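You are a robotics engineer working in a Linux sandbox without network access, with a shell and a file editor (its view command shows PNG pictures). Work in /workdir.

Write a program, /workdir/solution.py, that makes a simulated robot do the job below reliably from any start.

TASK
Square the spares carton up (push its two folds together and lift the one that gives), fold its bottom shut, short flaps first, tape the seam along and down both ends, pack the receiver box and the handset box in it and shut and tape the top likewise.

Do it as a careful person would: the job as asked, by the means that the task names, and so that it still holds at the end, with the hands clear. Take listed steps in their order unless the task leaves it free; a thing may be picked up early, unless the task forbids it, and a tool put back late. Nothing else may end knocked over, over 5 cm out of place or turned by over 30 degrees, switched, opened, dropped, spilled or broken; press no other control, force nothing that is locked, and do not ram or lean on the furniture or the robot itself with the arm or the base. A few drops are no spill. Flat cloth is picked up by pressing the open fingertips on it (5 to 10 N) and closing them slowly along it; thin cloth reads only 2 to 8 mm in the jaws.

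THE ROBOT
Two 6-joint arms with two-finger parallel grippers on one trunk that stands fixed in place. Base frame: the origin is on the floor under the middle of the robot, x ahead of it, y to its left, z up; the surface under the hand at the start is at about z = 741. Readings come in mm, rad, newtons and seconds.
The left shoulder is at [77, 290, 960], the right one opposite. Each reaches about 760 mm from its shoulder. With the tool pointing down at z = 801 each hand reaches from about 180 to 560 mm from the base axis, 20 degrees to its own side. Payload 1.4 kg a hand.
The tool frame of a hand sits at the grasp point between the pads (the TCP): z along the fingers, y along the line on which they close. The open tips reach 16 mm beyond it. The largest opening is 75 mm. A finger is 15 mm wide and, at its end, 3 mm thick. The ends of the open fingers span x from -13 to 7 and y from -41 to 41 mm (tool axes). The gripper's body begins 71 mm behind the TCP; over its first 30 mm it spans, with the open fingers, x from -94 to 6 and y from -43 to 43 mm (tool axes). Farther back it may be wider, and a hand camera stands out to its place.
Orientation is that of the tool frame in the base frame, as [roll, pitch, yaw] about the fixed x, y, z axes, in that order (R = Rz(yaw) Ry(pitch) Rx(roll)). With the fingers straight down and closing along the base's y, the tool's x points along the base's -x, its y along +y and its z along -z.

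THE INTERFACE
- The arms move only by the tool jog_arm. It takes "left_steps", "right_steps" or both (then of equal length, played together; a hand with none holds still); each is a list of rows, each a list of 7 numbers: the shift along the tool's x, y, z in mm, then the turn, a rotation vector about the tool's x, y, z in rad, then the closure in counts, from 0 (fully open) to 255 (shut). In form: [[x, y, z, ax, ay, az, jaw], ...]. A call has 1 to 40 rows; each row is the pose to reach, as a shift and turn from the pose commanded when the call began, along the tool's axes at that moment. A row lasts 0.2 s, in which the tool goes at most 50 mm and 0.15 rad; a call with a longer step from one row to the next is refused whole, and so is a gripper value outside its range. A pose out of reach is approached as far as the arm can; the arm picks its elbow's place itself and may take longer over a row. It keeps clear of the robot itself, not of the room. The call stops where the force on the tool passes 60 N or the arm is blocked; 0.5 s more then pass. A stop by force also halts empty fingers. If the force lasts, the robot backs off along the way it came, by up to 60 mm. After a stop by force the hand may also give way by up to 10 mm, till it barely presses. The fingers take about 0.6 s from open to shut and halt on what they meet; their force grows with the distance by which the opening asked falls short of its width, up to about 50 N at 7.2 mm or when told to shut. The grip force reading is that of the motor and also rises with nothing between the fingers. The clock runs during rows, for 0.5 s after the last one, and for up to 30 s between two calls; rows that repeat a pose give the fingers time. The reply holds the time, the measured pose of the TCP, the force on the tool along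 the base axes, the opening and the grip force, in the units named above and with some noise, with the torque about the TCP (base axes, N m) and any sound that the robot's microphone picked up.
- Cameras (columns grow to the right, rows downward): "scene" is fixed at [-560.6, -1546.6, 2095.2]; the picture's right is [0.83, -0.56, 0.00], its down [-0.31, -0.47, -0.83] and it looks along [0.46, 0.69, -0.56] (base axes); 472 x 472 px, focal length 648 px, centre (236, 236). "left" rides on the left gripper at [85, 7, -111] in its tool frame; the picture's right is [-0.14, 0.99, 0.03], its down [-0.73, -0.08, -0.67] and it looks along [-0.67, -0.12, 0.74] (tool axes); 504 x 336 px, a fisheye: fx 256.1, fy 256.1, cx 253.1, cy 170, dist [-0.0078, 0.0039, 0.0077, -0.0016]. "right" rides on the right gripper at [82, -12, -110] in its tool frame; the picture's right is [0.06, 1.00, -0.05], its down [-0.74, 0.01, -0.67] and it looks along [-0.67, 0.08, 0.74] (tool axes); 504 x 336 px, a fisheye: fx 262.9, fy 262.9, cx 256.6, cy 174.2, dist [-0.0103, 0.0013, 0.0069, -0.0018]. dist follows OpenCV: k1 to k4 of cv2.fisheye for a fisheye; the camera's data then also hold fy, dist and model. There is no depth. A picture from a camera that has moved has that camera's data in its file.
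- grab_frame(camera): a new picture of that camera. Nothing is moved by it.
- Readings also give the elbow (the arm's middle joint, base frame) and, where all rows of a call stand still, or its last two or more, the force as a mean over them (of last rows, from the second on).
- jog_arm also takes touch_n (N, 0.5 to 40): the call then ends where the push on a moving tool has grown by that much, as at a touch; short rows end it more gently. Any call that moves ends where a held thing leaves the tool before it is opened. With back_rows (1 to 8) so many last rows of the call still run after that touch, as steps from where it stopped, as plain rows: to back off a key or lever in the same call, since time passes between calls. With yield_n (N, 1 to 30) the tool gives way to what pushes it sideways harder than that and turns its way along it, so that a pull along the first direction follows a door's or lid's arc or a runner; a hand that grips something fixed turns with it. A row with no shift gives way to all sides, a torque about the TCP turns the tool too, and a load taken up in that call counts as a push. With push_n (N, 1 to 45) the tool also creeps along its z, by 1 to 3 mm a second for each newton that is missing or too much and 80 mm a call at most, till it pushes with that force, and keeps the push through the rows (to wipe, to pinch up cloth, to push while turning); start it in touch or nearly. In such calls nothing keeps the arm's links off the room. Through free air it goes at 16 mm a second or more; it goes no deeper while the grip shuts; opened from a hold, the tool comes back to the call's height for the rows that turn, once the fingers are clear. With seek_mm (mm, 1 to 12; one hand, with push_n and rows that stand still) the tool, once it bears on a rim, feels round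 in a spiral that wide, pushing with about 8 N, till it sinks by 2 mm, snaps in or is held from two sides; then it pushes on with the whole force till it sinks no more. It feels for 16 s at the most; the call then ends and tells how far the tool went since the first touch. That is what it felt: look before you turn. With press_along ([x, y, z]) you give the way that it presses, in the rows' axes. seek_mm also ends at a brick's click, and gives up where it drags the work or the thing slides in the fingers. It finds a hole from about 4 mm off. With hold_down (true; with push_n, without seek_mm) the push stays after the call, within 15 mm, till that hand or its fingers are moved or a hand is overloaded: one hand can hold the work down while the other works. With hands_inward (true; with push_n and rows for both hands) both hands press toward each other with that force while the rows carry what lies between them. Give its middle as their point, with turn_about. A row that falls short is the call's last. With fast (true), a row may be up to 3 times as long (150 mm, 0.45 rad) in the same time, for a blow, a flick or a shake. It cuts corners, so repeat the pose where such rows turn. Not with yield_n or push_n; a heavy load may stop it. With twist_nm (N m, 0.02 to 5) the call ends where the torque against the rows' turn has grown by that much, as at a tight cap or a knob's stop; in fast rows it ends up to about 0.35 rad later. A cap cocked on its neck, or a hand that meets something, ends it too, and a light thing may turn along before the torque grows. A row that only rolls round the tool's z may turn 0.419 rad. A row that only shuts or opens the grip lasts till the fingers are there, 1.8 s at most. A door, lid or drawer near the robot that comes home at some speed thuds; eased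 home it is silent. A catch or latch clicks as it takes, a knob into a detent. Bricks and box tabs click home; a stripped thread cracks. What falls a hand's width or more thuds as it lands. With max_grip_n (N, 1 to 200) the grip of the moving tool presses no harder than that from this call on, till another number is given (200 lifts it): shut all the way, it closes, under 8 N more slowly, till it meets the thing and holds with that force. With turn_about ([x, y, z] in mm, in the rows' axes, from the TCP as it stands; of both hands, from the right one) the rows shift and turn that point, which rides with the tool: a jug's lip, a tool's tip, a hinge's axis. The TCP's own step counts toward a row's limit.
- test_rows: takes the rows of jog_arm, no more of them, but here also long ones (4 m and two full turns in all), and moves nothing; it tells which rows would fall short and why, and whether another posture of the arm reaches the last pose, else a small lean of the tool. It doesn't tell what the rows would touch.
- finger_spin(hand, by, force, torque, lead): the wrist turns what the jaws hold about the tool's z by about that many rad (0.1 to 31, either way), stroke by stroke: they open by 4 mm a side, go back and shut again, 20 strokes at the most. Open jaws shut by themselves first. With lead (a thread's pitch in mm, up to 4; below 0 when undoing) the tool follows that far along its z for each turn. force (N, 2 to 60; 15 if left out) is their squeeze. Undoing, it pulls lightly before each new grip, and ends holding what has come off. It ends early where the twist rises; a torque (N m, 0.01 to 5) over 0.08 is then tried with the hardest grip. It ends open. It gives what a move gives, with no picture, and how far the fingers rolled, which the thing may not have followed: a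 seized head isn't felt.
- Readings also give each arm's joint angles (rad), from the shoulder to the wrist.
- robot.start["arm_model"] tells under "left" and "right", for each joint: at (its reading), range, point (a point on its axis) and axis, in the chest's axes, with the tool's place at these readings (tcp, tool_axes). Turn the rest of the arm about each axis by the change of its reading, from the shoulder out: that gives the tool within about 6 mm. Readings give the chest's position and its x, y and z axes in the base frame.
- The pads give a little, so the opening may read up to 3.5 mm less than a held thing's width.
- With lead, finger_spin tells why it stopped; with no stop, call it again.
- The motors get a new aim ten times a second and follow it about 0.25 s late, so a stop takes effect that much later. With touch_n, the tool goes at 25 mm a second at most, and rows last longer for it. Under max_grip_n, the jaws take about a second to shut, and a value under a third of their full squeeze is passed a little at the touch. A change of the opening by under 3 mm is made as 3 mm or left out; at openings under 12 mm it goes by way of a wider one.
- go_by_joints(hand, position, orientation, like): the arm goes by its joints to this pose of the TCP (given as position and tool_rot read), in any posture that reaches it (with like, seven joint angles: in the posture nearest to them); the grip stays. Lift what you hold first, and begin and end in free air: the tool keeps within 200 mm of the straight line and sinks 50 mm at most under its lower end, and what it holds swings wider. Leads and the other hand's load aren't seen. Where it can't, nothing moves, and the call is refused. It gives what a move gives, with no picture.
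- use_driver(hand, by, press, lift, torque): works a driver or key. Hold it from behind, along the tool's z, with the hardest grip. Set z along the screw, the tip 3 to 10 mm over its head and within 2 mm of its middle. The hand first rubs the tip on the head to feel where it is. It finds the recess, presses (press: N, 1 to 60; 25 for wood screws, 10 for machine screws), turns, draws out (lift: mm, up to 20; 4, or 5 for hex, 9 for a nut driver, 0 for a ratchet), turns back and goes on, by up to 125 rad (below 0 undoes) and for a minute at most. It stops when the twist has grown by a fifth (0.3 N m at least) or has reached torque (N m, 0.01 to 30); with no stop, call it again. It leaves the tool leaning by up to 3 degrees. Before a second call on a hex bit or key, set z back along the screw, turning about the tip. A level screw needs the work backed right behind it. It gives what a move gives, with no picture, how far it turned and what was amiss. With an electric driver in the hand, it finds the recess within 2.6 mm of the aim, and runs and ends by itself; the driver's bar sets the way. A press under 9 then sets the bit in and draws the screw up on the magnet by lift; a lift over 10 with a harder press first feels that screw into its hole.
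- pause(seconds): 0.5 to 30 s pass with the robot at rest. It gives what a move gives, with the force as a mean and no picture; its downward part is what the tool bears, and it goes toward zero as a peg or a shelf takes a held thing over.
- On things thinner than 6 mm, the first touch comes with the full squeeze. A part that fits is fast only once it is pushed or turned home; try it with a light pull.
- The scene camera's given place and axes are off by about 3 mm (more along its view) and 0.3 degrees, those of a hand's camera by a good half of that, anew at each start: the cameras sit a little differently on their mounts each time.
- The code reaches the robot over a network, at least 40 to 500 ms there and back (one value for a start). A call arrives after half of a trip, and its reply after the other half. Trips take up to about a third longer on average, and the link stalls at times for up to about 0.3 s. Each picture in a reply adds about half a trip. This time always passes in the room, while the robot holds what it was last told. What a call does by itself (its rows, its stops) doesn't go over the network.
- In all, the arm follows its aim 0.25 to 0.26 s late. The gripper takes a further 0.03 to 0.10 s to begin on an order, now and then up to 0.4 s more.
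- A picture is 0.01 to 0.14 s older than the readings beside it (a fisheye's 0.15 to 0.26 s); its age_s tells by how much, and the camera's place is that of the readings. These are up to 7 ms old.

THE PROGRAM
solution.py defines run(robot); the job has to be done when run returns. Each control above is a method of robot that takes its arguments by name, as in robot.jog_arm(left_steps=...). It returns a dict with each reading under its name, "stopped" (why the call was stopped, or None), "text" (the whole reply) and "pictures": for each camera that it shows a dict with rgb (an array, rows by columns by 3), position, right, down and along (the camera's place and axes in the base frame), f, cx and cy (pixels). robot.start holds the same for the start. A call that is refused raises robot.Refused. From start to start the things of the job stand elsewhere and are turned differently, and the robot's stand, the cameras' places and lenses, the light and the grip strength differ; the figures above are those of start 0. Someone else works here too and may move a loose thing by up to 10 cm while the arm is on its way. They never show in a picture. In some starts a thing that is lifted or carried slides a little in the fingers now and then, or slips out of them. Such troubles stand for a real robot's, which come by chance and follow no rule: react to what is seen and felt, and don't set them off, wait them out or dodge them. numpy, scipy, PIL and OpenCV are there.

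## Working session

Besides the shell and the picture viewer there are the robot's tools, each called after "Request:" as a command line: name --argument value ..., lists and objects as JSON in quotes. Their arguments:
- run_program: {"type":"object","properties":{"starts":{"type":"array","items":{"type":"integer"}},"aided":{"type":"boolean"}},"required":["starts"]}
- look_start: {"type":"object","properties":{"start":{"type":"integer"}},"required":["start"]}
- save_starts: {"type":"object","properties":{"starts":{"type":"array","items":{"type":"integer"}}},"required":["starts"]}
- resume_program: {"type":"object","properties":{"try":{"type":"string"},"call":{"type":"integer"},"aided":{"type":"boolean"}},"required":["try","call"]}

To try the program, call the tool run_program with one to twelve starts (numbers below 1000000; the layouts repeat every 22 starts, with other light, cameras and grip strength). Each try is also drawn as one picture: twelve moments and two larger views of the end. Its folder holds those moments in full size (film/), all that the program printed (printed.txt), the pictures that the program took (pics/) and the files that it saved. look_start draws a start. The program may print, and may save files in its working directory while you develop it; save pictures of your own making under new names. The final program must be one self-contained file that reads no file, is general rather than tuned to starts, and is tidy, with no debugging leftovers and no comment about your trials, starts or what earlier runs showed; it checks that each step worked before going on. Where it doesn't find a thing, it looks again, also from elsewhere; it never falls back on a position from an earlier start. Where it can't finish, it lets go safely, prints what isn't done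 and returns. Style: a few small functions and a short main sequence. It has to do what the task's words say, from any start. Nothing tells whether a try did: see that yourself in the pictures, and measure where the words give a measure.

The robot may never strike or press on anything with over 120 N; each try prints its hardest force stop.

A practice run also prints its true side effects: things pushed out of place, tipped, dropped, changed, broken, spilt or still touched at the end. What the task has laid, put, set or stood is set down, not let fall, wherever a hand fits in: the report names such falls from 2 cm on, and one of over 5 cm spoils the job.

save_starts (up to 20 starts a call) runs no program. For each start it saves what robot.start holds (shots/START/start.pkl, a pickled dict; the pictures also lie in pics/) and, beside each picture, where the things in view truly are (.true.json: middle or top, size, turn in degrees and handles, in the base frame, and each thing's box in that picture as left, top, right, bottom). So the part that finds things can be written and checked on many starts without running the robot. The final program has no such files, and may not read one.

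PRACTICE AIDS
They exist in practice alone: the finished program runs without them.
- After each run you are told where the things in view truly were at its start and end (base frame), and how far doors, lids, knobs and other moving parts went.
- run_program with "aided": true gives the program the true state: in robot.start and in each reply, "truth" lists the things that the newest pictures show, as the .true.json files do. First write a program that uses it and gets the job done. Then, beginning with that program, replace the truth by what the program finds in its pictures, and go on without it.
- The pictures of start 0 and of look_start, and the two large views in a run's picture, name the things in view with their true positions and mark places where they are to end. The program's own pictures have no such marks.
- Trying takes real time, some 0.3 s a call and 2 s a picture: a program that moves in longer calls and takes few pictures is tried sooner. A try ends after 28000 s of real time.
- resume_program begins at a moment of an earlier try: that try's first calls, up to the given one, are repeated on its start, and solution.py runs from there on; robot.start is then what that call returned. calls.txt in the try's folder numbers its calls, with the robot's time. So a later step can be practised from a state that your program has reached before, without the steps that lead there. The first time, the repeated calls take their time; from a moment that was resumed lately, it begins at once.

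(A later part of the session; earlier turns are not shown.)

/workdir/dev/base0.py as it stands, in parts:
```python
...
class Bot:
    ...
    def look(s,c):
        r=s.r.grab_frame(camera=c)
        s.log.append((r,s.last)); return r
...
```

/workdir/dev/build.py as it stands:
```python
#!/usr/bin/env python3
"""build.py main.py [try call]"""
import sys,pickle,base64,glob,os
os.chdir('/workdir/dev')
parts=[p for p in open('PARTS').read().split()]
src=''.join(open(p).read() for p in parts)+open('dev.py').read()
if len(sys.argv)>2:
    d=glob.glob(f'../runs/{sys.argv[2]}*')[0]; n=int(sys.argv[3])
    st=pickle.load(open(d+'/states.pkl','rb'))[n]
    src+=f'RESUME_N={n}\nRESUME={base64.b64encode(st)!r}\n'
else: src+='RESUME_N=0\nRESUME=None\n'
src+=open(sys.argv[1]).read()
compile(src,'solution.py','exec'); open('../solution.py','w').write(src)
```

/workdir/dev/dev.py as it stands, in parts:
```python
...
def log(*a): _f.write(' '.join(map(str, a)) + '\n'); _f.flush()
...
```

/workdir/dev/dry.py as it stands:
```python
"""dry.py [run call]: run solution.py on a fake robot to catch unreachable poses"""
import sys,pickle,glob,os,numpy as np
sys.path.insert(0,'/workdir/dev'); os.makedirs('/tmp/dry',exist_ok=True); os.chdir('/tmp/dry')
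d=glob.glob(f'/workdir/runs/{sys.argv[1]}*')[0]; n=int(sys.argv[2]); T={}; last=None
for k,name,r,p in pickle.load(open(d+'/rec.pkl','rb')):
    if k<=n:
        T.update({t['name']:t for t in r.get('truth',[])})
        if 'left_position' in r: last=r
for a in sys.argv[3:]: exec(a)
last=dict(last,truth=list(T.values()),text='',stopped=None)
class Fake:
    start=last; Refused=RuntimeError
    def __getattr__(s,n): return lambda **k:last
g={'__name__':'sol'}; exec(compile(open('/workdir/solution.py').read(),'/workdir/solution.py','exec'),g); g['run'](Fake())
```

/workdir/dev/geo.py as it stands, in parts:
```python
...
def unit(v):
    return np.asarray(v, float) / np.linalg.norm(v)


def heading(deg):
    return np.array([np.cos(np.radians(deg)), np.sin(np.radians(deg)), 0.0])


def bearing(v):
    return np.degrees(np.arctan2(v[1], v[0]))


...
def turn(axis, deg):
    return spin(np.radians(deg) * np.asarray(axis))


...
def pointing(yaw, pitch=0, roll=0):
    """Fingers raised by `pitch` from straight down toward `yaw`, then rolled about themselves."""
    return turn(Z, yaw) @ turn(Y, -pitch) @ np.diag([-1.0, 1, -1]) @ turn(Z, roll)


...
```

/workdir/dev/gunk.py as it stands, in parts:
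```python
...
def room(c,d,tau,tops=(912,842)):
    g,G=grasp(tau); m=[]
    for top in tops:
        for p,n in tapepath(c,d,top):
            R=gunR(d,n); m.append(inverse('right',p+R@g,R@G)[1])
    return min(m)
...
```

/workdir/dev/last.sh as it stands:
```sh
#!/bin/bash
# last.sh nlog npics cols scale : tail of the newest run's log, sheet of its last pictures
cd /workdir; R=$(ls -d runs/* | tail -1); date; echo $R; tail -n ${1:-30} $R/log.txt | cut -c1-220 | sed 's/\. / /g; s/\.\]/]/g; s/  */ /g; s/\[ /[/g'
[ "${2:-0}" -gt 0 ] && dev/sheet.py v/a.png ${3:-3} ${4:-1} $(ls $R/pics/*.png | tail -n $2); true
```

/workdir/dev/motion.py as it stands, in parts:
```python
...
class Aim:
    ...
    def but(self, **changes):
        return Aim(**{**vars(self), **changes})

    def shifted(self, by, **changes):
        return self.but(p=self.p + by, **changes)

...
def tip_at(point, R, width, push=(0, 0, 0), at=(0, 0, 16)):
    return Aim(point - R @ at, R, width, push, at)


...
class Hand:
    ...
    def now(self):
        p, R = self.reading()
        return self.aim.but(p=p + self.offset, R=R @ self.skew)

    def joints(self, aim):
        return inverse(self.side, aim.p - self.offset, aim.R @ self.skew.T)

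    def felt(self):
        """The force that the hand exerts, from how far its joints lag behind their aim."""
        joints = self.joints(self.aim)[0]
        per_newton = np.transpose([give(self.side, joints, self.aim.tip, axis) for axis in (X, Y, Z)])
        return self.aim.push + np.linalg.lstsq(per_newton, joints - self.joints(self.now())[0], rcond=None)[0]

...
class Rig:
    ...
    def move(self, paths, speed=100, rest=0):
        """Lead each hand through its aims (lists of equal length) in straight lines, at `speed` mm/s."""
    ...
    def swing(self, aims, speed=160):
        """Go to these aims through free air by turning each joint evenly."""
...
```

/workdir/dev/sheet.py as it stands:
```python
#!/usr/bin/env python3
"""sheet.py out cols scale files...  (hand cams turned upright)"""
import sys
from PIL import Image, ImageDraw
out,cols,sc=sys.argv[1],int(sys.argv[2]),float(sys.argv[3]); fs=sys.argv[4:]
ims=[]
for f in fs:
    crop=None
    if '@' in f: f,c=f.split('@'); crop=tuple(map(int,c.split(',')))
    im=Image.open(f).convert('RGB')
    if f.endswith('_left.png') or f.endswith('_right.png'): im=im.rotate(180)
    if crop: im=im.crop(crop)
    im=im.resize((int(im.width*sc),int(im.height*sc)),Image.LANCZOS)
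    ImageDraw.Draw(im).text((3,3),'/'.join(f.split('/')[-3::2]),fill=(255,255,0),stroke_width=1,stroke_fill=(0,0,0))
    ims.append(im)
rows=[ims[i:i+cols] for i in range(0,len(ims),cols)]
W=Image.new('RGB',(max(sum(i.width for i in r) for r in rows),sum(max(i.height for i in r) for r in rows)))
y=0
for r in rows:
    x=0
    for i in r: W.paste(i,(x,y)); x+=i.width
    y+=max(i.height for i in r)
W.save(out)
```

Request:
resume_program --try "015_start18" --call 23 --aided true

```text
start 18: the program ran to its end; ended at 121 s after 39 calls; force stops 0; side effects: sp handset on the floor; sp carton left is still touched; sp handset was dropped, not set down; picture: runs/031_start18/film.png
truly, at the start (base frame, mm): spares carton middle [400.0, -87.0, 737.0], turned -86.0 degrees; receiver box middle [541.0, 118.0, 754.0], turned 78.0 degrees; spares carton inside top [355.0, -90.0, 808.0], turned -86.0 degrees; handset box middle [370.0, 162.0, 751.0], turned 178.0 degrees; spares carton back wall middle [408.0, -227.0, 745.0], turned to 178.0 degrees (shut 90.0, open 0.0); spares carton back bottom flap middle [322.0, -232.0, 745.0], turned to 0.0 degrees (shut 90.0, open 0.0); spares carton front bottom flap middle [314.0, -93.0, 737.0], turned to 0.0 degrees (shut 90.0, open 0.0); spares carton left wall middle [398.0, -57.0, 743.0], turned to 2.0 degrees (shut 90.0, open 0.0); spares carton left bottom flap middle [316.0, -62.0, 743.0], turned to 0.0 degrees (shut 90.0, open 0.0); spares carton back top flap middle [494.0, -222.0, 745.0], turned to 0.0 degrees (shut 90.0, open 0.0); spares carton front top flap middle [486.0, -82.0, 737.0], turned to 0.0 degrees (shut 90.0, open 0.0); spares carton left top flap middle [480.0, -52.0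, 743.0], turned to 0.0 degrees (shut 90.0, open 0.0); carton leaflet middle [798.0, -151.0, 868.0], turned -107.0 degrees
truly, at the end (base frame, mm): spares carton middle [479.0, -5.0, 737.0], turned -93.0 degrees; receiver box middle [420.0, 471.0, 754.0], turned 1.0 degrees; spares carton inside top [434.0, -3.0, 808.0], turned -93.0 degrees; handset box middle [414.0, 558.0, 11.0], turned -180.0 degrees; spares carton left wall middle [480.0, 25.0, 743.0], turned to 2.0 degrees (shut 90.0, open 0.0); spares carton right bottom flap middle [388.0, -170.0, 739.0], turned to -0.1 degrees (shut 90.0, open 0.0); spares carton back bottom flap middle [385.0, -140.0, 745.0], turned to 0.5 degrees (shut 90.0, open 0.0); spares carton left bottom flap middle [398.0, 29.0, 743.0], turned to 0.0 degrees (shut 90.0, open 0.0); spares carton left top flap middle [562.0, 21.0, 743.0], turned to 0.0 degrees (shut 90.0, open 0.0); spares carton front bottom flap middle [392.0, 0.0, 737.0], turned to 0.0 degrees (shut 90.0, open 0.0); spares carton right wall middle [470.0, -175.0, 739.0], turned to 2.0 degrees (shut 90.0, open 0.0); spares carton back wall middle [471.0, -145.0, 745.0], turned to 178.0 degrees (shut 90.0, open 0.0); spares carton front top flap middle [565.0, -9.0, 737.0], turned to 0.0 degrees (shut 90.0, open 0.0); spares carton back top flap middle [558.0, -149.0, 745.0], turned to 0.0 degrees (shut 90.0, open 0.0); carton leaflet middle [798.0, -151.0, 868.0], turned -107.0 degrees; blue tape gun middle [558.0, -539.0, 764.0], turned 61.0 degrees
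truly, parts that move: spares carton back wall turns from 90 (shut) to 0 (open) degrees: 178 at the start, 178 to 178 on the way, 178 at the end; spares carton back bottom flap turns from 90 (shut) to 0 (open) degrees: 0 at the start, 0 to 0.6 on the way, 0.5 at the end; spares carton front bottom flap turns from 90 (shut) to 0 (open) degrees: 0 at the start, 0 to 0 on the way, 0 at the end; spares carton left wall turns from 90 (shut) to 0 (open) degrees: 2 at the start, 2 to 2 on the way, 2 at the end; spares carton left bottom flap turns from 90 (shut) to 0 (open) degrees: 0 at the start, 0 to 0 on the way, 0 at the end; spares carton back top flap turns from 90 (shut) to 0 (open) degrees: 0 at the start, 0 to 0 on the way, 0 at the end; spares carton front top flap turns from 90 (shut) to 0 (open) degrees: 0 at the start, 0 to 0 on the way, 0 at the end; spares carton left top flap turns from 90 (shut) to 0 (open) degrees: 0 at the start, 0 to 0 on the way, 0 at the end
```

```bash
cd /workdir; dev/last.sh 60 0
```

```text
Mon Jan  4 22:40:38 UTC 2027
runs/031_start18
#24 grab scene
 spa[472, -8, 737]y-90t0
#25 jog_ 49.6 L [472 20 784] e [-0.2 0.8 2 ] [0 -0 0] w50 f [0.1 -0.2 -0.6]
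#26 jog_ 50.9 L [472 20 744] e [1.1 -1.5 3.7] [-0 -0 0] w50 f [0.1 -0.1 -1.1]
 spa[472, -9, 737]y-90t0
#27 jog_ 52.4 L [472 20 744] e [-0.2 -1.2 0.9] [-0 0 0] w50 f [0.2 0.1 -14.3]
tips wall
#28 jog_ 54.2 R [472 -195 785] e [-1.7 -0.1 -2.7] [-0 0 -0] w50 f [0.1 -0 1 ]
#29 jog_ 55.5 R [472 -195 745] e [1.2 0.9 3.4] [0 -0 0] w50 f [0.1 -0.2 -4.3]
#30 jog_ 57.6 R [472 -145 745] e [0.2 -31.3 5.9] [-6 0 -1] w50 f [-0.1 5.2 -6.3]
 spa[472, -8, 737]y-90t0
#31 jog_ 60.5 R [472 -145 745] e [-0.2 -23.1 5.4] [-4 0 -1] w50 f [0.1 4 -6 ]
#32 jog_ 61.7 R [472 -145 785] e [-0.3 -0.1 -1.3] [-1 -0 0] w50 f [-0.1 0.6 0.4]
tips flap
#33 jog_ 63.6 R [387 -195 785] e [0.9 0.9 -1.1] [-0 0 0] w50 f [0.2 0.1 0.4]
#34 jog_ 64.9 R [387 -195 745] e [0.3 0.9 2.7] [0 -0 0] w50 f [0.3 -0 -4.9]
#35 jog_ 66.9 R [387 -145 745] e [-8.5 -30.5 5 ] [-6 2 -0] w49 f [1 5.7 -8.4]
 spa[477, -3, 737]y-95t0
#36 jog_ 69.8 R [387 -145 745] e [-8.6 -30.4 5 ] [-6 2 -0] w50 f [1 5.7 -8.4]
#37 jog_ 71.1 R [387 -145 785] e [-0.1 -2.1 -0.4] [-1 -0 0] w50 f [-0.1 0.8 0 ]
tips table
#38 jog_ 74.2 R [420 -335 777] e [-0.2 0.5 -0.4] [0 0 -0] w50 f [0 -0.1 0.2]
#39 jog_ 75.4 R [420 -335 737] e [-2.3 -0.3 -0.9] [0 0 0] w50 f [-0.2 -0 -2.4]
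#40 jog_ 77.5 R [420 -285 737] e [-1.2 -7.2 0.9] [-3 0 0] w50 f [0.2 2.2 -3.7]
#41 jog_ 80.4 R [420 -285 737] e [-1.5 -1.9 0.3] [-1 0 0] w50 f [0.1 0.8 -3.3]
#42 jog_ 81.7 R [420 -285 777] e [0.6 -0.9 0 ] [-1 0 -0] w50 f [0.3 0.6 -0.3]
p55 wall
#43 jog_ 86.0 R [462 -170 785] e [0.3 0.3 1.5] [-0 -0 -0] w50 f [-0.2 0.2 -0.2]
#44 jog_ 87.4 R [462 -170 745] e [2.6 2.1 6.5] [1 -1 0] w50 f [-0.3 0.1 -4.6]
#45 jog_ 88.7 R [482 -170 745] e [3.1 2.9 6.7] [1 -1 0] w50 f [-0.2 -0.2 -4.6]
#46 jog_ 91.6 R [482 -170 745] e [3.2 2.9 6.8] [1 -1 0] w50 f [-0.1 -0.1 -4.7]
 spa[477, -4, 737]y-95t0
#47 jog_ 92.9 R [482 -170 785] e [-1.2 1.1 0.1] [1 -0 0] w50 f [0.1 -0.5 -0.1]
p55 flap
#48 jog_ 94.7 R [377 -170 785] e [-0.6 1.1 -0.7] [1 0 -0] w50 f [-0.2 -1.1 0.6]
#49 jog_ 96.0 R [377 -170 745] e [2.9 3.2 6.2] [1 -1 0] w50 f [-0.6 -0.3 -4.7]
#50 jog_ 97.3 R [397 -170 745] e [-10.4 6.6 7.3] [3 3 0] w50 f [2.2 0.1 -6.6]
 spa[478, -4, 737]y-94t0
#51 jog_ 100.2 R [397 -170 745] e [-10.3 6.5 7.3] [3 3 0] w50 f [2.3 0.2 -6.7]
#52 jog_ 101.4 R [397 -170 785] e [-0.2 2.9 2.3] [1 0 0] w50 f [0.1 -0.7 -0.5]
side wall
#53 jog_ 105.7 R [462 -170 785] e [-1 0.4 1 ] [0 0 0] w0 f [0.1 0.1 -0.2]
#54 jog_ 107.2 R [462 -170 745] e [0.6 -0.1 1.2] [-0 -0 -0] w0 f [-0.1 0.4 -3.2]
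#55 jog_ 108.5 R [482 -170 745] e [-12.5 -0.1 1.3] [-0 3 0] w0 f [2.2 1.1 -3.9]
 spa[478, -5, 737]y-93t0
#56 jog_ 111.3 R [482 -170 745] e [-12.1 -0.6 1.4] [-0 3 -0] w0 f [2.1 1.1 -3.9]
#57 jog_ 112.6 R [482 -170 785] e [0.8 -1 -0.7] [-0 0 -0] w0 f [-0 0.3 0.1]
side flap
#58 jog_ 114.5 R [377 -170 785] e [-1.4 -0.8 -2.4] [-0 1 -0] w0 f [0.1 -0.4 0.8]
#59 jog_ 115.8 R [377 -170 745] e [-1.7 -0.7 0.7] [-0 0 -0] w0 f [-0.1 0.4 -3.1]
#60 jog_ 117.0 R [397 -170 745] e [-14.3 -1.3 1.6] [-0 4 -0] w0 f [2.7 2.1 -4.7]
 spa[479, -5, 737]y-93t0
#61 jog_ 119.9 R [397 -170 745] e [-13.8 -1.4 1.4] [-0 4 -0] w0 f [2.6 2.1 -4.7]
#62 jog_ 121.2 R [397 -170 785] e [-0.9 -1.5 -0.9] [-0 1 -0] w0 f [0.4 0.6 -0.2]
```

```bash
cd /workdir; cat > dev/m.py <<'E'
def main(rig):
    L,Rh=rig.left,rig.right; look=lambda c='scene':rig.robot.grab_frame(camera=c)
    look()
    for pitch,roll,w in((55,0,30),(55,0,0),(40,0,30),(30,0,30),(20,0,30),(0,0,30),(-20,0,30),(-35,0,30),(55,20,30),(55,45,0),(30,90,30),(55,0,50)):
        R=pointing(90,pitch,roll)
        A=tip_at(np.array((472,-170,748.)),R,w); d=Y
        rig.swing({Rh:A.shifted(30*Z+20*d)}); rig.move({Rh:[A.shifted(20*d),A.shifted(20*d,push=-3*Z),A.shifted(-20*d,push=-3*Z)]},50)
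        f=Rh.felt(); rig.move({Rh:[A,A.shifted(-12*X),A.shifted(-12*X,push=-3*Z),A.shifted(12*X,push=-3*Z)]},50)
        log('RES',pitch,roll,w,f,Rh.felt(),Rh.now().tip-Rh.aim.tip)
        rig.move({Rh:A.shifted(30*Z)})
E
python3 dev/build.py m.py 031 27; python3 dev/dry.py 031 27
```

```text
,push=-3*Z)]},50)
    ~~~~~~~~~^^^^^^^^^^^^^^^^^^^^^^^^^^^
  File "/workdir/solution.py", line 218, in swing
    self.move(paths, speed)
    ~~~~~~~~~^^^^^^^^^^^^^^
  File "/workdir/solution.py", line 201, in move
    (p0, R0), (p1, R1) = hand.command(way[leg - 1]), hand.command(way[leg])
                                                     ~~~~~~~~~~~~^^^^^^^^^^
  File "/workdir/solution.py", line 165, in command
    raise Trouble(f"the {self.side} hand cannot reach {aim.p.round()} {joints.round()}")
sol.Trouble: the right hand cannot reach [ 472. -141.  791.] [ 35.  82. -62.  92. -28. -49.]
```

Request:
resume_program --try "031_start18" --call 27 --aided true

```text
start 18: the program ran to its end; ended at 106 s after 26 calls; force stops 0; side effects: sp handset on the floor; sp carton left is still touched; sp handset was dropped, not set down; picture: runs/032_start18/film.png
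truly, at the start (base frame, mm): spares carton middle [400.0, -87.0, 737.0], turned -86.0 degrees; receiver box middle [541.0, 118.0, 754.0], turned 78.0 degrees; spares carton inside top [355.0, -90.0, 808.0], turned -86.0 degrees; handset box middle [370.0, 162.0, 751.0], turned 178.0 degrees; spares carton back wall middle [408.0, -227.0, 745.0], turned to 178.0 degrees (shut 90.0, open 0.0); spares carton back bottom flap middle [322.0, -232.0, 745.0], turned to 0.0 degrees (shut 90.0, open 0.0); spares carton front bottom flap middle [314.0, -93.0, 737.0], turned to 0.0 degrees (shut 90.0, open 0.0); spares carton left wall middle [398.0, -57.0, 743.0], turned to 2.0 degrees (shut 90.0, open 0.0); spares carton left bottom flap middle [316.0, -62.0, 743.0], turned to 0.0 degrees (shut 90.0, open 0.0); spares carton back top flap middle [494.0, -222.0, 745.0], turned to 0.0 degrees (shut 90.0, open 0.0); spares carton front top flap middle [486.0, -82.0, 737.0], turned to 0.0 degrees (shut 90.0, open 0.0); spares carton left top flap middle [480.0, -52.0, 743.0], turned to 0.0 degrees (shut 90.0, open 0.0); carton leaflet middle [798.0, -151.0, 868.0], turned -107.0 degrees
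truly, at the end (base frame, mm): spares carton middle [474.0, -15.0, 737.0], turned -90.0 degrees; receiver box middle [420.0, 471.0, 754.0], turned 1.0 degrees; spares carton inside top [429.0, -15.0, 808.0], turned -90.0 degrees; spares carton left wall middle [474.0, 16.0, 743.0], turned to 2.0 degrees (shut 90.0, open 0.0); spares carton back wall middle [474.0, -154.0, 745.0], turned to 178.0 degrees (shut 90.0, open 0.0); spares carton left bottom flap middle [391.0, 15.0, 743.0], turned to 0.0 degrees (shut 90.0, open 0.0); spares carton left top flap middle [556.0, 16.0, 743.0], turned to 0.0 degrees (shut 90.0, open 0.0); spares carton front bottom flap middle [387.0, -15.0, 737.0], turned to 0.0 degrees (shut 90.0, open 0.0); spares carton front top flap middle [560.0, -14.0, 737.0], turned to 0.0 degrees (shut 90.0, open 0.0); spares carton back top flap middle [560.0, -154.0, 745.0], turned to 0.0 degrees (shut 90.0, open 0.0); spares carton back bottom flap middle [387.0, -155.0, 745.0], turned to 0.0 degrees (shut 90.0, open 0.0); carton leaflet middle [798.0, -151.0, 868.0], turned -107.0 degrees; blue tape gun middle [558.0, -539.0, 764.0], turned 61.0 degrees
truly, parts that move: spares carton back wall turns from 90 (shut) to 0 (open) degrees: 178 at the start, 178 to 178 on the way, 178 at the end; spares carton back bottom flap turns from 90 (shut) to 0 (open) degrees: 0 at the start, 0 to 0 on the way, 0 at the end; spares carton front bottom flap turns from 90 (shut) to 0 (open) degrees: 0 at the start, 0 to 0 on the way, 0 at the end; spares carton left wall turns from 90 (shut) to 0 (open) degrees: 2 at the start, 2 to 2 on the way, 2 at the end; spares carton left bottom flap turns from 90 (shut) to 0 (open) degrees: 0 at the start, 0 to 0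 on the way, 0 at the end; spares carton back top flap turns from 90 (shut) to 0 (open) degrees: 0 at the start, 0 to 0 on the way, 0 at the end; spares carton front top flap turns from 90 (shut) to 0 (open) degrees: 0 at the start, 0 to 0 on the way, 0 at the end; spares carton left top flap turns from 90 (shut) to 0 (open) degrees: 0 at the start, 0 to 0 on the way, 0 at the end
tion.py", line 347, in main
    rig.swing({Rh:A.shifted(30*Z+20*d)}); rig.move({Rh:[A.shifted(20*d),A.shifted(20*d,push=-3*Z),A.shifted(-20*d,push=-3*Z)]},50)
    ~~~~~~~~~^^^^^^^^^^^^^^^^^^^^^^^^^^^
  File "solution.py", line 218, in swing
    self.move(paths, speed)
    ~~~~~~~~~^^^^^^^^^^^^^^
  File "solution.py", line 206, in move
    self.play({hand: track + track[-1:] * rest for hand, track in tracks.items()})
    ~~~~~~~~~^^^^^^^^^^^^^^^^^^^^^^^^^^^^^^^^^^^^^^^^^^^^^^^^^^^^^^^^^^^^^^^^^^^^^
  File "solution.py", line 192, in play
    raise Trouble("stopped")
<run_path>.Trouble: stopped
```

```bash
cd /workdir; dev/last.sh 200 0 | grep -E "RES|spa|Err|Trou"
```

```text
 spa[472, -9, 737]y-90t0
RES 55 0 30 [0.2 -0.1 -4.1] [0 -0.4 -3.9] [1.3 3 4.1]
RES 55 0 0 [0.2 -0.1 -3.9] [0 -0.7 -3.8] [-0.9 3.8 3.9]
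 spa[473, -14, 737]y-90t0
RES 40 0 30 [-0.1 -2.7 -2.7] [2.3 2.1 -6.3] [-12.7 -2.9 3.9]
 spa[473, -16, 737]y-90t0
RES 30 0 30 [0.1 -2.7 -3.1] [1.8 1.3 -5.9] [-12.2 -3 3.3]
 spa[473, -17, 737]y-90t0
RES 20 0 30 [0 -3.6 -2.9] [1.7 0.5 -5.3] [-11.4 0.6 2.6]
 spa[473, -18, 737]y-90t0
RES 0 0 30 [-0.5 -2.5 -3.1] [1.8 -0.1 -4.3] [-13.7 -1.2 0.7]
 spa[474, -15, 737]y-90t0
 raise Trouble("stopped")
<run_path>.Trouble: stopped
```

```bash
cd /workdir; sed -i 's/for pitch,roll,w in(.*/for pitch,roll,w in((46,0,30),(55,25,0),(55,50,0),(55,90,0),(62,90,0),(45,135,0),(20,175,30),(33,175,30),(50,0,30)):/' dev/m.py; python3 dev/build.py m.py 031 27; python3 dev/dry.py 031 27
```

```text
(no output)
```

Request:
resume_program --try "031_start18" --call 27 --aided true

```text
start 18: the program ran to its end; ended at 137 s after 37 calls; force stops 0; side effects: sp handset on the floor; sp carton left is still touched; sp handset was dropped, not set down; picture: runs/033_start18/film.png
truly, at the start (base frame, mm): spares carton middle [400.0, -87.0, 737.0], turned -86.0 degrees; receiver box middle [541.0, 118.0, 754.0], turned 78.0 degrees; spares carton inside top [355.0, -90.0, 808.0], turned -86.0 degrees; handset box middle [370.0, 162.0, 751.0], turned 178.0 degrees; spares carton back wall middle [408.0, -227.0, 745.0], turned to 178.0 degrees (shut 90.0, open 0.0); spares carton back bottom flap middle [322.0, -232.0, 745.0], turned to 0.0 degrees (shut 90.0, open 0.0); spares carton front bottom flap middle [314.0, -93.0, 737.0], turned to 0.0 degrees (shut 90.0, open 0.0); spares carton left wall middle [398.0, -57.0, 743.0], turned to 2.0 degrees (shut 90.0, open 0.0); spares carton left bottom flap middle [316.0, -62.0, 743.0], turned to 0.0 degrees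 (shut 90.0, open 0.0); spares carton back top flap middle [494.0, -222.0, 745.0], turned to 0.0 degrees (shut 90.0, open 0.0); spares carton front top flap middle [486.0, -82.0, 737.0], turned to 0.0 degrees (shut 90.0, open 0.0); spares carton left top flap middle [480.0, -52.0, 743.0], turned to 0.0 degrees (shut 90.0, open 0.0); carton leaflet middle [798.0, -151.0, 868.0], turned -107.0 degrees
truly, at the end (base frame, mm): spares carton middle [475.0, -16.0, 737.0], turned -89.0 degrees; receiver box middle [420.0, 471.0, 754.0], turned 1.0 degrees; spares carton inside top [430.0, -16.0, 808.0], turned -89.0 degrees; spares carton left wall middle [474.0, 14.0, 743.0], turned to 2.0 degrees (shut 90.0, open 0.0); spares carton right wall middle [478.0, -186.0, 739.0], turned to 2.0 degrees (shut 90.0, open 0.0); spares carton back wall middle [477.0, -156.0, 745.0], turned to 178.0 degrees (shut 90.0, open 0.0); spares carton left bottom flap middle [392.0, 13.0, 743.0], turned to 0.0 degrees (shut 90.0, open 0.0); spares carton left top flap middle [557.0, 16.0, 743.0], turned to 0.0 degrees (shut 90.0, open 0.0); spares carton right bottom flap middle [395.0, -187.0, 739.0], turned to -0.0 degrees (shut 90.0, open 0.0); spares carton front bottom flap middle [388.0, -17.0, 737.0], turned to 0.0 degrees (shut 90.0, open 0.0); spares carton back bottom flap middle [391.0, -157.0, 745.0], turned to 0.0 degrees (shut 90.0, open 0.0); spares carton front top flap middle [561.0, -14.0, 737.0], turned to 0.0 degrees (shut 90.0, open 0.0); spares carton right top flap middle [560.0, -184.0, 739.0], turned to -0.0 degrees (shut 90.0, open 0.0); spares carton back top flap middle [564.0, -154.0, 745.0], turned to 0.0 degrees (shut 90.0, open 0.0); carton leaflet middle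 [798.0, -151.0, 868.0], turned -107.0 degrees; blue tape gun middle [558.0, -539.0, 764.0], turned 61.0 degrees
truly, parts that move: spares carton back wall turns from 90 (shut) to 0 (open) degrees: 178 at the start, 178 to 178 on the way, 178 at the end; spares carton back bottom flap turns from 90 (shut) to 0 (open) degrees: 0 at the start, 0 to 0 on the way, 0 at the end; spares carton front bottom flap turns from 90 (shut) to 0 (open) degrees: 0 at the start, 0 to 0 on the way, 0 at the end; spares carton left wall turns from 90 (shut) to 0 (open) degrees: 2 at the start, 2 to 2 on the way, 2 at the end; spares carton left bottom flap turns from 90 (shut) to 0 (open) degrees: 0 at the start, 0 to 0 on the way, 0 at the end; spares carton back top flap turns from 90 (shut) to 0 (open) degrees: 0 at the start, 0 to 0 on the way, 0 at the end; spares carton front top flap turns from 90 (shut) to 0 (open) degrees: 0 at the start, 0 to 0 on the way, 0 at the end; spares carton left top flap turns from 90 (shut) to 0 (open) degrees: 0 at the start, 0 to 0 on the way, 0 at the end
```

```bash
cd /workdir; dev/last.sh 200 0 | grep -E "RES|Err|Trou"
cat > dev/m.py <<'E'
def main(rig):
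    L,Rh=rig.left,rig.right; look=lambda c='scene':rig.robot.grab_frame(camera=c)
    look(); hinge=np.array([449,-113,903.]); i=heading(84)
    def at(deg,pitch,f,gap=0,r=70,pt=(-19,0,-6)):
        t=np.radians(deg); along=Z*np.cos(t)+i*np.sin(t)
        return tip_at(hinge+r*along+gap*Z,pointing(bearing(-i),pitch,180),40,f*(-Z+0.25*i),pt)
    rig.swing({L:at(0,33,0,gap=40)})
    rig.move({L:at(0,33,0)})
    for f in(2,4,6,8): rig.move({L:at(f,33,f)},60,rest=2)
    look()
    for d in (15,25,40,55): rig.move({L:at(d,33,8-d/10)},60,rest=2)
    look()
    for d in (70,90,110,130): rig.move({L:at(d,20,3,r=52,pt=(-4,0,18))},60,rest=2)
    look()
    for d in (100,80,60): rig.move({L:at(d,20,0,r=52,pt=(-4,0,18))},60,rest=2)
    rig.move({L:L.aim.shifted(50*Z)})
    look()
E
python3 dev/build.py m.py 030 75; python3 dev/dry.py 030 75
```

```text
RES 46 0 30 [0.1 0.2 -4 ] [-0 -0.5 -3.9] [1.8 3.5 3.9]
RES 55 25 0 [0.1 -0.3 -3.7] [0.4 -0.2 -3.9] [-1 2.9 3.4]
RES 55 50 0 [0.2 -1.2 -3.1] [1.1 0.1 -3.8] [-8.3 0.8 1.7]
RES 55 90 0 [-0.3 -1.3 -2 ] [1.6 0.7 -3.1] [-9.7 -0.9 -1.2]
RES 62 90 0 [0.5 -1.3 -2 ] [1.9 0.5 -3.4] [-6.4 0 -1.3]
RES 45 135 0 [-0.2 -0.1 -2.9] [0.1 0.1 -3.2] [-1.3 0.5 1.6]
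RES 20 175 30 [0.1 -2.2 -2 ] [2.7 2.2 -5.4] [-15.3 -3.5 1.1]
RES 33 175 30 [0.1 -2.3 -2.4] [2.8 1.9 -5.1] [-13.1 -0.9 1.8]
RES 50 0 30 [-0 -0.3 -3.8] [0.4 -0.1 -4.1] [1.1 3.4 4.2]
0,33,0,gap=40)})
    ~~~~~~~~~^^^^^^^^^^^^^^^^^^^^^^^
  File "/workdir/solution.py", line 218, in swing
    self.move(paths, speed)
    ~~~~~~~~~^^^^^^^^^^^^^^
  File "/workdir/solution.py", line 201, in move
    (p0, R0), (p1, R1) = hand.command(way[leg - 1]), hand.command(way[leg])
                                                     ~~~~~~~~~~~~^^^^^^^^^^
  File "/workdir/solution.py", line 165, in command
    raise Trouble(f"the {self.side} hand cannot reach {aim.p.round()} {joints.round()}")
sol.Trouble: the left hand cannot reach [ 447. -132. 1018.] [ -37.   62.  -76.   86.  -28. -126.]
```

```bash
cd /workdir
sed -i 's/hinge=np.array(\[449,-113,903.\]); i=heading(84)/hinge=np.array([449,87,903.]); i=-heading(84); rig.swing({L:Aim([380,330,980],pointing(0,20),70)}); L=Rh/' dev/m.py; python3 dev/build.py m.py 030 75; python3 dev/dry.py 030 75
```

```text
L:at(0,33,0,gap=40)})
    ~~~~~~~~~^^^^^^^^^^^^^^^^^^^^^^^
  File "/workdir/solution.py", line 218, in swing
    self.move(paths, speed)
    ~~~~~~~~~^^^^^^^^^^^^^^
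  File "/workdir/solution.py", line 201, in move
    (p0, R0), (p1, R1) = hand.command(way[leg - 1]), hand.command(way[leg])
                                                     ~~~~~~~~~~~~^^^^^^^^^^
  File "/workdir/solution.py", line 165, in command
    raise Trouble(f"the {self.side} hand cannot reach {aim.p.round()} {joints.round()}")
sol.Trouble: the right hand cannot reach [ 451.  106. 1018.] [ 36.  40. -36.  62.  24. 138.]
```

```bash
cd /workdir; cat > dev/m.py <<'E'
def main(rig):
    L,Rh=rig.left,rig.right; look=lambda c='scene':rig.robot.grab_frame(camera=c)
    look(); hinge=np.array([449,-113,903.]); i=heading(84)
    def at(deg,pitch,f,gap=0,r=72,pt=(0,0,-10),k=0.3):
        t=np.radians(deg); along=Z*np.cos(t)+i*np.sin(t)
        return tip_at(hinge+r*along+(6+gap)*Z,pointing(bearing(-i)+(55-pitch),pitch,90),0,f*(-Z+k*i),pt)
    rig.swing({L:at(0,55,0,gap=40)})
    rig.move({L:at(0,55,0)})
    for f in(2,4,6,8): rig.move({L:at(f,55,f)},60,rest=2)
    look()
    for d in (15,25,40,55): rig.move({L:at(d,55,8-d/10)},60,rest=2)
    look()
    for d in (70,90,110,130): rig.move({L:at(d,20,3,r=52,pt=(0,0,18),k=0)},60,rest=2)
    look()
    for d in (100,80,60): rig.move({L:at(d,20,0,r=52,pt=(0,0,18))},60,rest=2)
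    rig.move({L:L.aim.shifted(40*Z,R=pointing(-60,40,90))})
    look()
E
python3 dev/build.py m.py 030 75; python3 dev/dry.py 030 75
```

```text
{L:at(0,55,0,gap=40)})
    ~~~~~~~~~^^^^^^^^^^^^^^^^^^^^^^^
  File "/workdir/solution.py", line 218, in swing
    self.move(paths, speed)
    ~~~~~~~~~^^^^^^^^^^^^^^
  File "/workdir/solution.py", line 201, in move
    (p0, R0), (p1, R1) = hand.command(way[leg - 1]), hand.command(way[leg])
                                                     ~~~~~~~~~~~~^^^^^^^^^^
  File "/workdir/solution.py", line 165, in command
    raise Trouble(f"the {self.side} hand cannot reach {aim.p.round()} {joints.round()}")
sol.Trouble: the left hand cannot reach [ 467.  -67. 1009.] [-32.  30. -15.  43. -47. 125.]
```

```bash
cd /workdir; sed -i 's/pitch,90)/pitch,-90)/; s/-60,40,90/-60,40,-90/' dev/m.py; python3 dev/build.py m.py 030 75; python3 dev/dry.py 030 75
```

```text
{L:at(0,55,0,gap=40)})
    ~~~~~~~~~^^^^^^^^^^^^^^^^^^^^^^^
  File "/workdir/solution.py", line 218, in swing
    self.move(paths, speed)
    ~~~~~~~~~^^^^^^^^^^^^^^
  File "/workdir/solution.py", line 201, in move
    (p0, R0), (p1, R1) = hand.command(way[leg - 1]), hand.command(way[leg])
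                                                     ~~~~~~~~~~~~^^^^^^^^^^
  File "/workdir/solution.py", line 165, in command
    raise Trouble(f"the {self.side} hand cannot reach {aim.p.round()} {joints.round()}")
sol.Trouble: the left hand cannot reach [ 448. -121. 1015.] [-33.  66. -76.  67. -47. -42.]
```

```bash
cd /workdir; python3 - <<'E'
p='dev/motion.py'; s=open(p).read()
s=s.replace('''    def felt(self):''','''    def eased(self, aim, room=6):
        """The aim, leant about its tip by as little as gives the joints this much room."""
        for _ in range(40):
            if self.joints(aim)[1] >= room:
                break
            leans = [turn(unit(np.subtract(axis, 1)), 2) @ aim.R for axis in np.ndindex(3, 3, 3) if axis != (1, 1, 1)]
            aim = max((aim.but(p=aim.tip - R @ aim.at, R=R) for R in leans), key=lambda a: self.joints(a)[1])
        return aim

    def felt(self):''')
open(p,'w').write(s)
E
sed -i 's/return tip_at(hinge\(.*\),pt)$/return L.eased(tip_at(hinge\1,pt))/; s/gap=40/gap=25/; s/rig.move({L:L.aim.shifted(40\*Z,R=pointing(-60,40,-90))})/rig.move({L:L.eased(L.aim.shifted(40*Z))})/' dev/m.py;  python3 dev/build.py m.py 030 75; python3 dev/dry.py 030 75
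```

```text
(no output)
```

Request:
resume_program --try "030_start18" --call 75 --aided true

```text
start 18: the program ran to its end; ended at 167 s after 23 calls; force stops 0; side effects: sp handset on the floor; sp handset was dropped, not set down; picture: runs/034_start18/film.png
truly, at the start (base frame, mm): spares carton middle [400.0, -87.0, 737.0], turned -86.0 degrees; receiver box middle [541.0, 118.0, 754.0], turned 78.0 degrees; spares carton inside top [355.0, -90.0, 808.0], turned -86.0 degrees; handset box middle [370.0, 162.0, 751.0], turned 178.0 degrees; spares carton back wall middle [408.0, -227.0, 745.0], turned to 178.0 degrees (shut 90.0, open 0.0); spares carton back bottom flap middle [322.0, -232.0, 745.0], turned to 0.0 degrees (shut 90.0, open 0.0); spares carton front bottom flap middle [314.0, -93.0, 737.0], turned to 0.0 degrees (shut 90.0, open 0.0); spares carton left wall middle [398.0, -57.0, 743.0], turned to 2.0 degrees (shut 90.0, open 0.0); spares carton left bottom flap middle [316.0, -62.0, 743.0], turned to 0.0 degrees (shut 90.0, open 0.0); spares carton back top flap middle [494.0, -222.0, 745.0], turned to 0.0 degrees (shut 90.0, open 0.0); spares carton front top flap middle [486.0, -82.0, 737.0], turned to 0.0 degrees (shut 90.0, open 0.0); spares carton left top flap middle [480.0, -52.0, 743.0], turned to 0.0 degrees (shut 90.0, open 0.0); carton leaflet middle [798.0, -151.0, 868.0], turned -107.0 degrees
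truly, at the end (base frame, mm): spares carton middle [373.0, 60.0, 856.0], turned -87.0 degrees; receiver box middle [420.0, 471.0, 754.0], turned 1.0 degrees; spares carton inside top [445.0, 64.0, 901.0], turned -87.0 degrees; spares carton right bottom flap middle [451.0, -47.0, 939.0], turned to 1.5 degrees (shut 90.0, open 0.0); spares carton right wall middle [451.0, -48.0, 856.0], turned to 80.9 degrees (shut 90.0, open 0.0); spares carton back bottom flap middle [516.0, 46.0, 943.0], turned to 1.3 degrees (shut 90.0, open 0.0); spares carton front bottom flap middle [374.0, 60.0, 943.0], turned to 0.4 degrees (shut 90.0, open 0.0); spares carton back wall middle [516.0, 46.0, 856.0], turned to 99.1 degrees (shut 90.0, open 0.0); spares carton right top flap middle [450.0, -48.0, 774.0], turned to -0.0 degrees (shut 90.0, open 0.0); spares carton left bottom flap middle [439.0, 155.0, 939.0], turned to 0.0 degrees (shut 90.0, open 0.0); spares carton back top flap middle [516.0, 46.0, 770.0], turned to 0.6 degrees (shut 90.0, open 0.0); spares carton left wall middle [439.0, 155.0, 856.0], turned to 80.9 degrees (shut 90.0, open 0.0); spares carton front top flap middle [374.0, 60.0, 770.0], turned to 0.1 degrees (shut 90.0, open 0.0); blue tape gun middle [559.0, -539.0, 764.0], turned 61.0 degrees; spares carton left top flap middle [439.0, 154.0, 774.0], turned to 1.3 degrees (shut 90.0, open 0.0); carton leaflet middle [798.0, -151.0, 868.0], turned -107.0 degrees
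truly, parts that move: spares carton back wall turns from 90 (shut) to 0 (open) degrees: 178 at the start, 92.4 to 178 on the way, 99.1 at the end; spares carton back bottom flap turns from 90 (shut) to 0 (open) degrees: 0 at the start, -6.4 to 1.3 on the way, 1.3 at the end; spares carton front bottom flap turns from 90 (shut) to 0 (open) degrees: 0 at the start, 0 to 0.4 on the way, 0.4 at the end; spares carton left wall turns from 90 (shut) to 0 (open) degrees: 2 at the start, 2 to 87.6 on the way, 80.9 at the end; spares carton left bottom flap turns from 90 (shut) to 0 (open) degrees: 0 at the start, 0 to 0 on the way, 0 at the end; spares carton back top flap turns from 90 (shut) to 0 (open) degrees: 0 at the start, -1.2 to 10 on the way, 0.6 at the end; spares carton front top flap turns from 90 (shut) to 0 (open) degrees: 0 at the start, 0 to 1.4 on the way, 0.1 at the end; spares carton left top flap turns from 90 (shut) to 0 (open) degrees: 0 at the start, 0 to 1.4 on the way, 1.3 at the end
```

```bash
cd /workdir; dev/last.sh 44 4 4 0.8
```

```text
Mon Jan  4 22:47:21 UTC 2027
runs/034_start18
#76 grab scene
 lW=84 rW=84 spa[379, -6, 856]y-90t90
#77 jog_ 138.4 L [449 -113 1006] e [-0.8 -0.4 2.7] [-1 -0 0] w0 f [-0.7 1.1 -0.7]
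#78 jog_ 139.5 L [449 -113 981] e [-0 -2.4 3.7] [-1 -0 -0] w0 f [-0.3 1.3 -0.8]
 lW=84 rW=84 spa[379, -6, 856]y-89t90
#79 jog_ 141.0 L [449 -111 981] e [1.1 -1.9 3.2] [-1 -0 0] w0 f [-0.5 1.8 -2.7]
#80 jog_ 142.5 L [450 -108 981] e [2.1 -0.5 2.4] [-1 -0 -0] w0 f [-0 1.4 -4.7]
 lW=84 rB=3 rW=84 spa[380, -6, 856]y-89t90
#81 jog_ 144.0 L [450 -106 981] e [2.5 1.4 1.6] [-0 -0 0] w0 f [-0.2 1.6 -6.6]
 lW=84 rB=6 rW=84 spa[380, -5, 856]y-89t90
#82 jog_ 145.5 L [450 -103 980] e [3 4.5 0.3] [-0 0 0] w0 f [-0 1.1 -8.6]
 lW=84 rB=11 rW=84 spa[380, -5, 856]y-89t90
#83 grab scene
#84 jog_ 146.9 L [451 -94 979] e [2.4 2.4 2.1] [-1 0 0] w0 f [0 1.4 -7.5]
 lW=84 rB=11 rW=84 spa[380, 1, 856]y-89t90
#85 jog_ 148.2 L [452 -83 974] e [2.4 0.6 6.8] [-1 -0 -0] w0 f [0.1 1.1 -7 ]
 lW=84 rB=11 rW=84 spa[381, 11, 856]y-89t90
#86 jog_ 149.7 L [454 -67 964] e [0.8 -1.5 16.9] [-3 -1 -0] w0 f [-0.3 1.6 -7.4]
 lW=83 rB=10 rW=83 spa[382, 26, 856]y-89t90
#87 jog_ 151.0 L [455 -54 950] e [0.4 -5.5 30.3] [-5 -2 -1] w0 f [-0.4 1.3 -7.9]
 lW=83 rB=12 rW=83 spa[382, 33, 856]y-89t90
#88 grab scene
#89 jog_ 155.9 L [454 -64 927] e [11.6 -15.4 26.5] [-4 -4 -0] w0 f [-1 0.6 -7 ]
 lW=83 rB=9 rW=83 spa[380, 40, 856]y-87t90
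#90 jog_ 157.3 L [454 -61 909] e [14.3 -19.1 44 ] [-6 -6 -1] w0 f [-1.2 -0.4 -10.3]
 lW=83 rB=8 rW=83 spa[381, 40, 856]y-87t90
#91 jog_ 158.8 L [454 -64 891] e [25 -26.5 61.1] [-8 -9 -0] w0 f [-2.4 0 -12.4]
 bT=9 lW=83 rW=83 spa[387, 34, 856]y-84t90
#92 jog_ 160.3 L [453 -73 876] e [28.2 -38.8 74.9] [-11 -11 -1] w0 f [-3.2 1.7 -13.1]
 bT=10 lW=83 rW=83 spa[388, 24, 863]y-84t90
#93 grab scene
#94 jog_ 162.4 L [454 -62 900] e [18 -25.1 54.7] [-8 -7 -1] w0 f [-1.3 0.4 -8.9]
 bT=4 lW=81 rB=3 rW=81 spa[380, 39, 856]y-84t90
#95 jog_ 163.8 L [454 -62 918] e [13.3 -19 36.6] [-6 -5 -0] w0 f [-1 1.1 -5.8]
 lW=81 rB=5 rW=81 spa[378, 45, 856]y-85t90
#96 jog_ 165.3 L [454 -68 935] e [6.9 -9.5 19.9] [-4 -3 -0] w0 f [-0.5 0.6 -3.4]
 lW=81 rB=4 rW=81 spa[375, 52, 856]y-86t90
#97 jog_ 166.4 L [454 -68 975] e [-2.2 -1.6 2.1] [-1 1 0] w0 f [0.8 0.2 -0.5]
 lW=81 rW=81 spa[373, 60, 856]y-87t90
#98 grab scene
```

View /workdir/v/a.png

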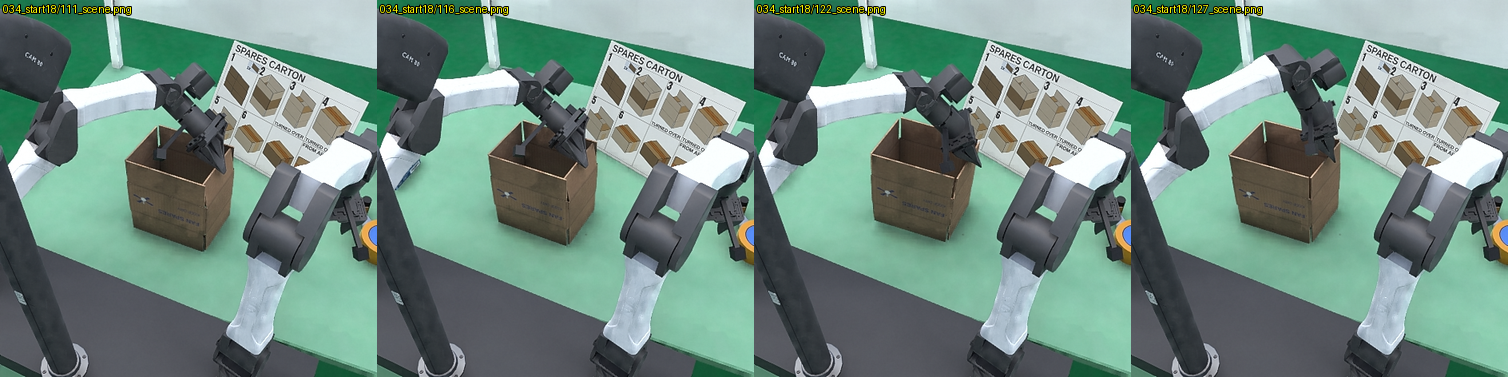

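```bash
cd /workdir; cat > dev/m.py <<'E'
def main(rig):
    L,Rh=rig.left,rig.right; look=lambda c='scene':rig.robot.grab_frame(camera=c)
    look(); c=np.array([449,-13,904.]); a=-90; u=heading(a)
    def at(deg,r=56,gap=0,f=0):
        t=np.radians(deg); o={}
        for h,s in((L,1),(Rh,-1)):
            i=s*u; along=Z*np.cos(t)+i*np.sin(t); out=Z*np.sin(t)-i*np.cos(t)
            o[h]=tip_at(c-102*i+r*along+(3+gap)*out,pointing(bearing(i),np.interp(deg,[0,15,80],[74,74,20])),70,-f*out)
        return o
    rig.swing(at(0,gap=40))
    rig.move(at(0,gap=3))
    for d,f in((3,1),(8,3),(15,5),(22,7),(30,8)): rig.move(at(d,f=f),60,rest=2)
    look()
    for d in (40,60,90): rig.move(at(d,f=6),60,rest=2)
    look()
    rig.move(at(90,f=1),60,rest=2)
    for d in (70,50,30,0): rig.move(at(d,f=0),60,rest=2)
    look()
E
python3 dev/build.py m.py 030 75; python3 dev/dry.py 030 75
```

```text
(no output)
```

Request:
resume_program --try "030_start18" --call 75 --aided true

```text
start 18: the program ran to its end; ended at 154 s after 12 calls; force stops 0; side effects: sp handset on the floor; sp carton left bottom is still touched; sp carton right bottom is still touched; sp handset was dropped, not set down; picture: runs/035_start18/film.png
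truly, at the start (base frame, mm): spares carton middle [400.0, -87.0, 737.0], turned -86.0 degrees; receiver box middle [541.0, 118.0, 754.0], turned 78.0 degrees; spares carton inside top [355.0, -90.0, 808.0], turned -86.0 degrees; handset box middle [370.0, 162.0, 751.0], turned 178.0 degrees; spares carton back wall middle [408.0, -227.0, 745.0], turned to 178.0 degrees (shut 90.0, open 0.0); spares carton back bottom flap middle [322.0, -232.0, 745.0], turned to 0.0 degrees (shut 90.0, open 0.0); spares carton front bottom flap middle [314.0, -93.0, 737.0], turned to 0.0 degrees (shut 90.0, open 0.0); spares carton left wall middle [398.0, -57.0, 743.0], turned to 2.0 degrees (shut 90.0, open 0.0); spares carton left bottom flap middle [316.0, -62.0, 743.0], turned to 0.0 degrees (shut 90.0, open 0.0); spares carton back top flap middle [494.0, -222.0, 745.0], turned to 0.0 degrees (shut 90.0, open 0.0); spares carton front top flap middle [486.0, -82.0, 737.0], turned to 0.0 degrees (shut 90.0, open 0.0); spares carton left top flap middle [480.0, -52.0, 743.0], turned to 0.0 degrees (shut 90.0, open 0.0); carton leaflet middle [798.0, -151.0, 868.0], turned -107.0 degrees
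truly, at the end (base frame, mm): spares carton middle [382.0, -12.0, 856.0], turned -89.0 degrees; receiver box middle [420.0, 471.0, 754.0], turned 1.0 degrees; spares carton inside top [454.0, -12.0, 901.0], turned -89.0 degrees; spares carton left bottom flap middle [452.0, 52.0, 912.0], turned to 76.2 degrees (shut 90.0, open 0.0); spares carton right bottom flap middle [456.0, -82.0, 911.0], turned to 77.9 degrees (shut 90.0, open 0.0); spares carton left wall middle [453.0, 87.0, 856.0], turned to 87.6 degrees (shut 90.0, open 0.0); spares carton right wall middle [455.0, -117.0, 856.0], turned to 87.6 degrees (shut 90.0, open 0.0); spares carton front bottom flap middle [382.0, -12.0, 943.0], turned to 0.3 degrees (shut 90.0, open 0.0); spares carton back bottom flap middle [526.0, -17.0, 943.0], turned to 0.3 degrees (shut 90.0, open 0.0); spares carton back wall middle [526.0, -17.0, 856.0], turned to 92.4 degrees (shut 90.0, open 0.0); spares carton right top flap middle [455.0, -117.0, 774.0], turned to -0.0 degrees (shut 90.0, open 0.0); spares carton front top flap middle [383.0, -12.0, 770.0], turned to 0.5 degrees (shut 90.0, open 0.0); spares carton back top flap middle [526.0, -17.0, 770.0], turned to 0.5 degrees (shut 90.0, open 0.0); carton leaflet middle [798.0, -151.0, 868.0], turned -107.0 degrees
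truly, parts that move: spares carton back wall turns from 90 (shut) to 0 (open) degrees: 178 at the start, 90.6 to 178 on the way, 92.4 at the end; spares carton back bottom flap turns from 90 (shut) to 0 (open) degrees: 0 at the start, 0 to 1.3 on the way, 0.3 at the end; spares carton front bottom flap turns from 90 (shut) to 0 (open) degrees: 0 at the start, 0 to 0.4 on the way, 0.3 at the end; spares carton left wall turns from 90 (shut) to 0 (open) degrees: 2 at the start, 2 to 89.4 on the way, 87.6 at the end; spares carton left bottom flap turns from 90 (shut) to 0 (open) degrees: 0 at the start, 0 to 76.2 on the way, 76.2 at the end; spares carton back top flap turns from 90 (shut) to 0 (open) degrees: 0 at the start, -1 to 0.5 on the way, 0.5 at the end; spares carton front top flap turns from 90 (shut) to 0 (open) degrees: 0 at the start, 0 to 1.4 on the way, 0.5 at the end; spares carton left top flap turns from 90 (shut) to 0 (open) degrees: 0 at the start, 0 to 0 on the way, 0 at the end
Traceback (most recent call last):
  File "solution.py", line 343, in run
    main(rig)
    ~~~~^^^^^
  File "solution.py", line 363, in main
    for d in (40,60,90): rig.move(at(d,f=6),60,rest=2)
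                         ~~~~~~~~^^^^^^^^^^^^^^^^^^^^^
  File "solution.py", line 215, in move
    self.play({hand: track + track[-1:] * rest for hand, track in tracks.items()})
    ~~~~~~~~~^^^^^^^^^^^^^^^^^^^^^^^^^^^^^^^^^^^^^^^^^^^^^^^^^^^^^^^^^^^^^^^^^^^^^
  File "solution.py", line 201, in play
    raise Trouble("stopped")
<run_path>.Trouble: stopped
```

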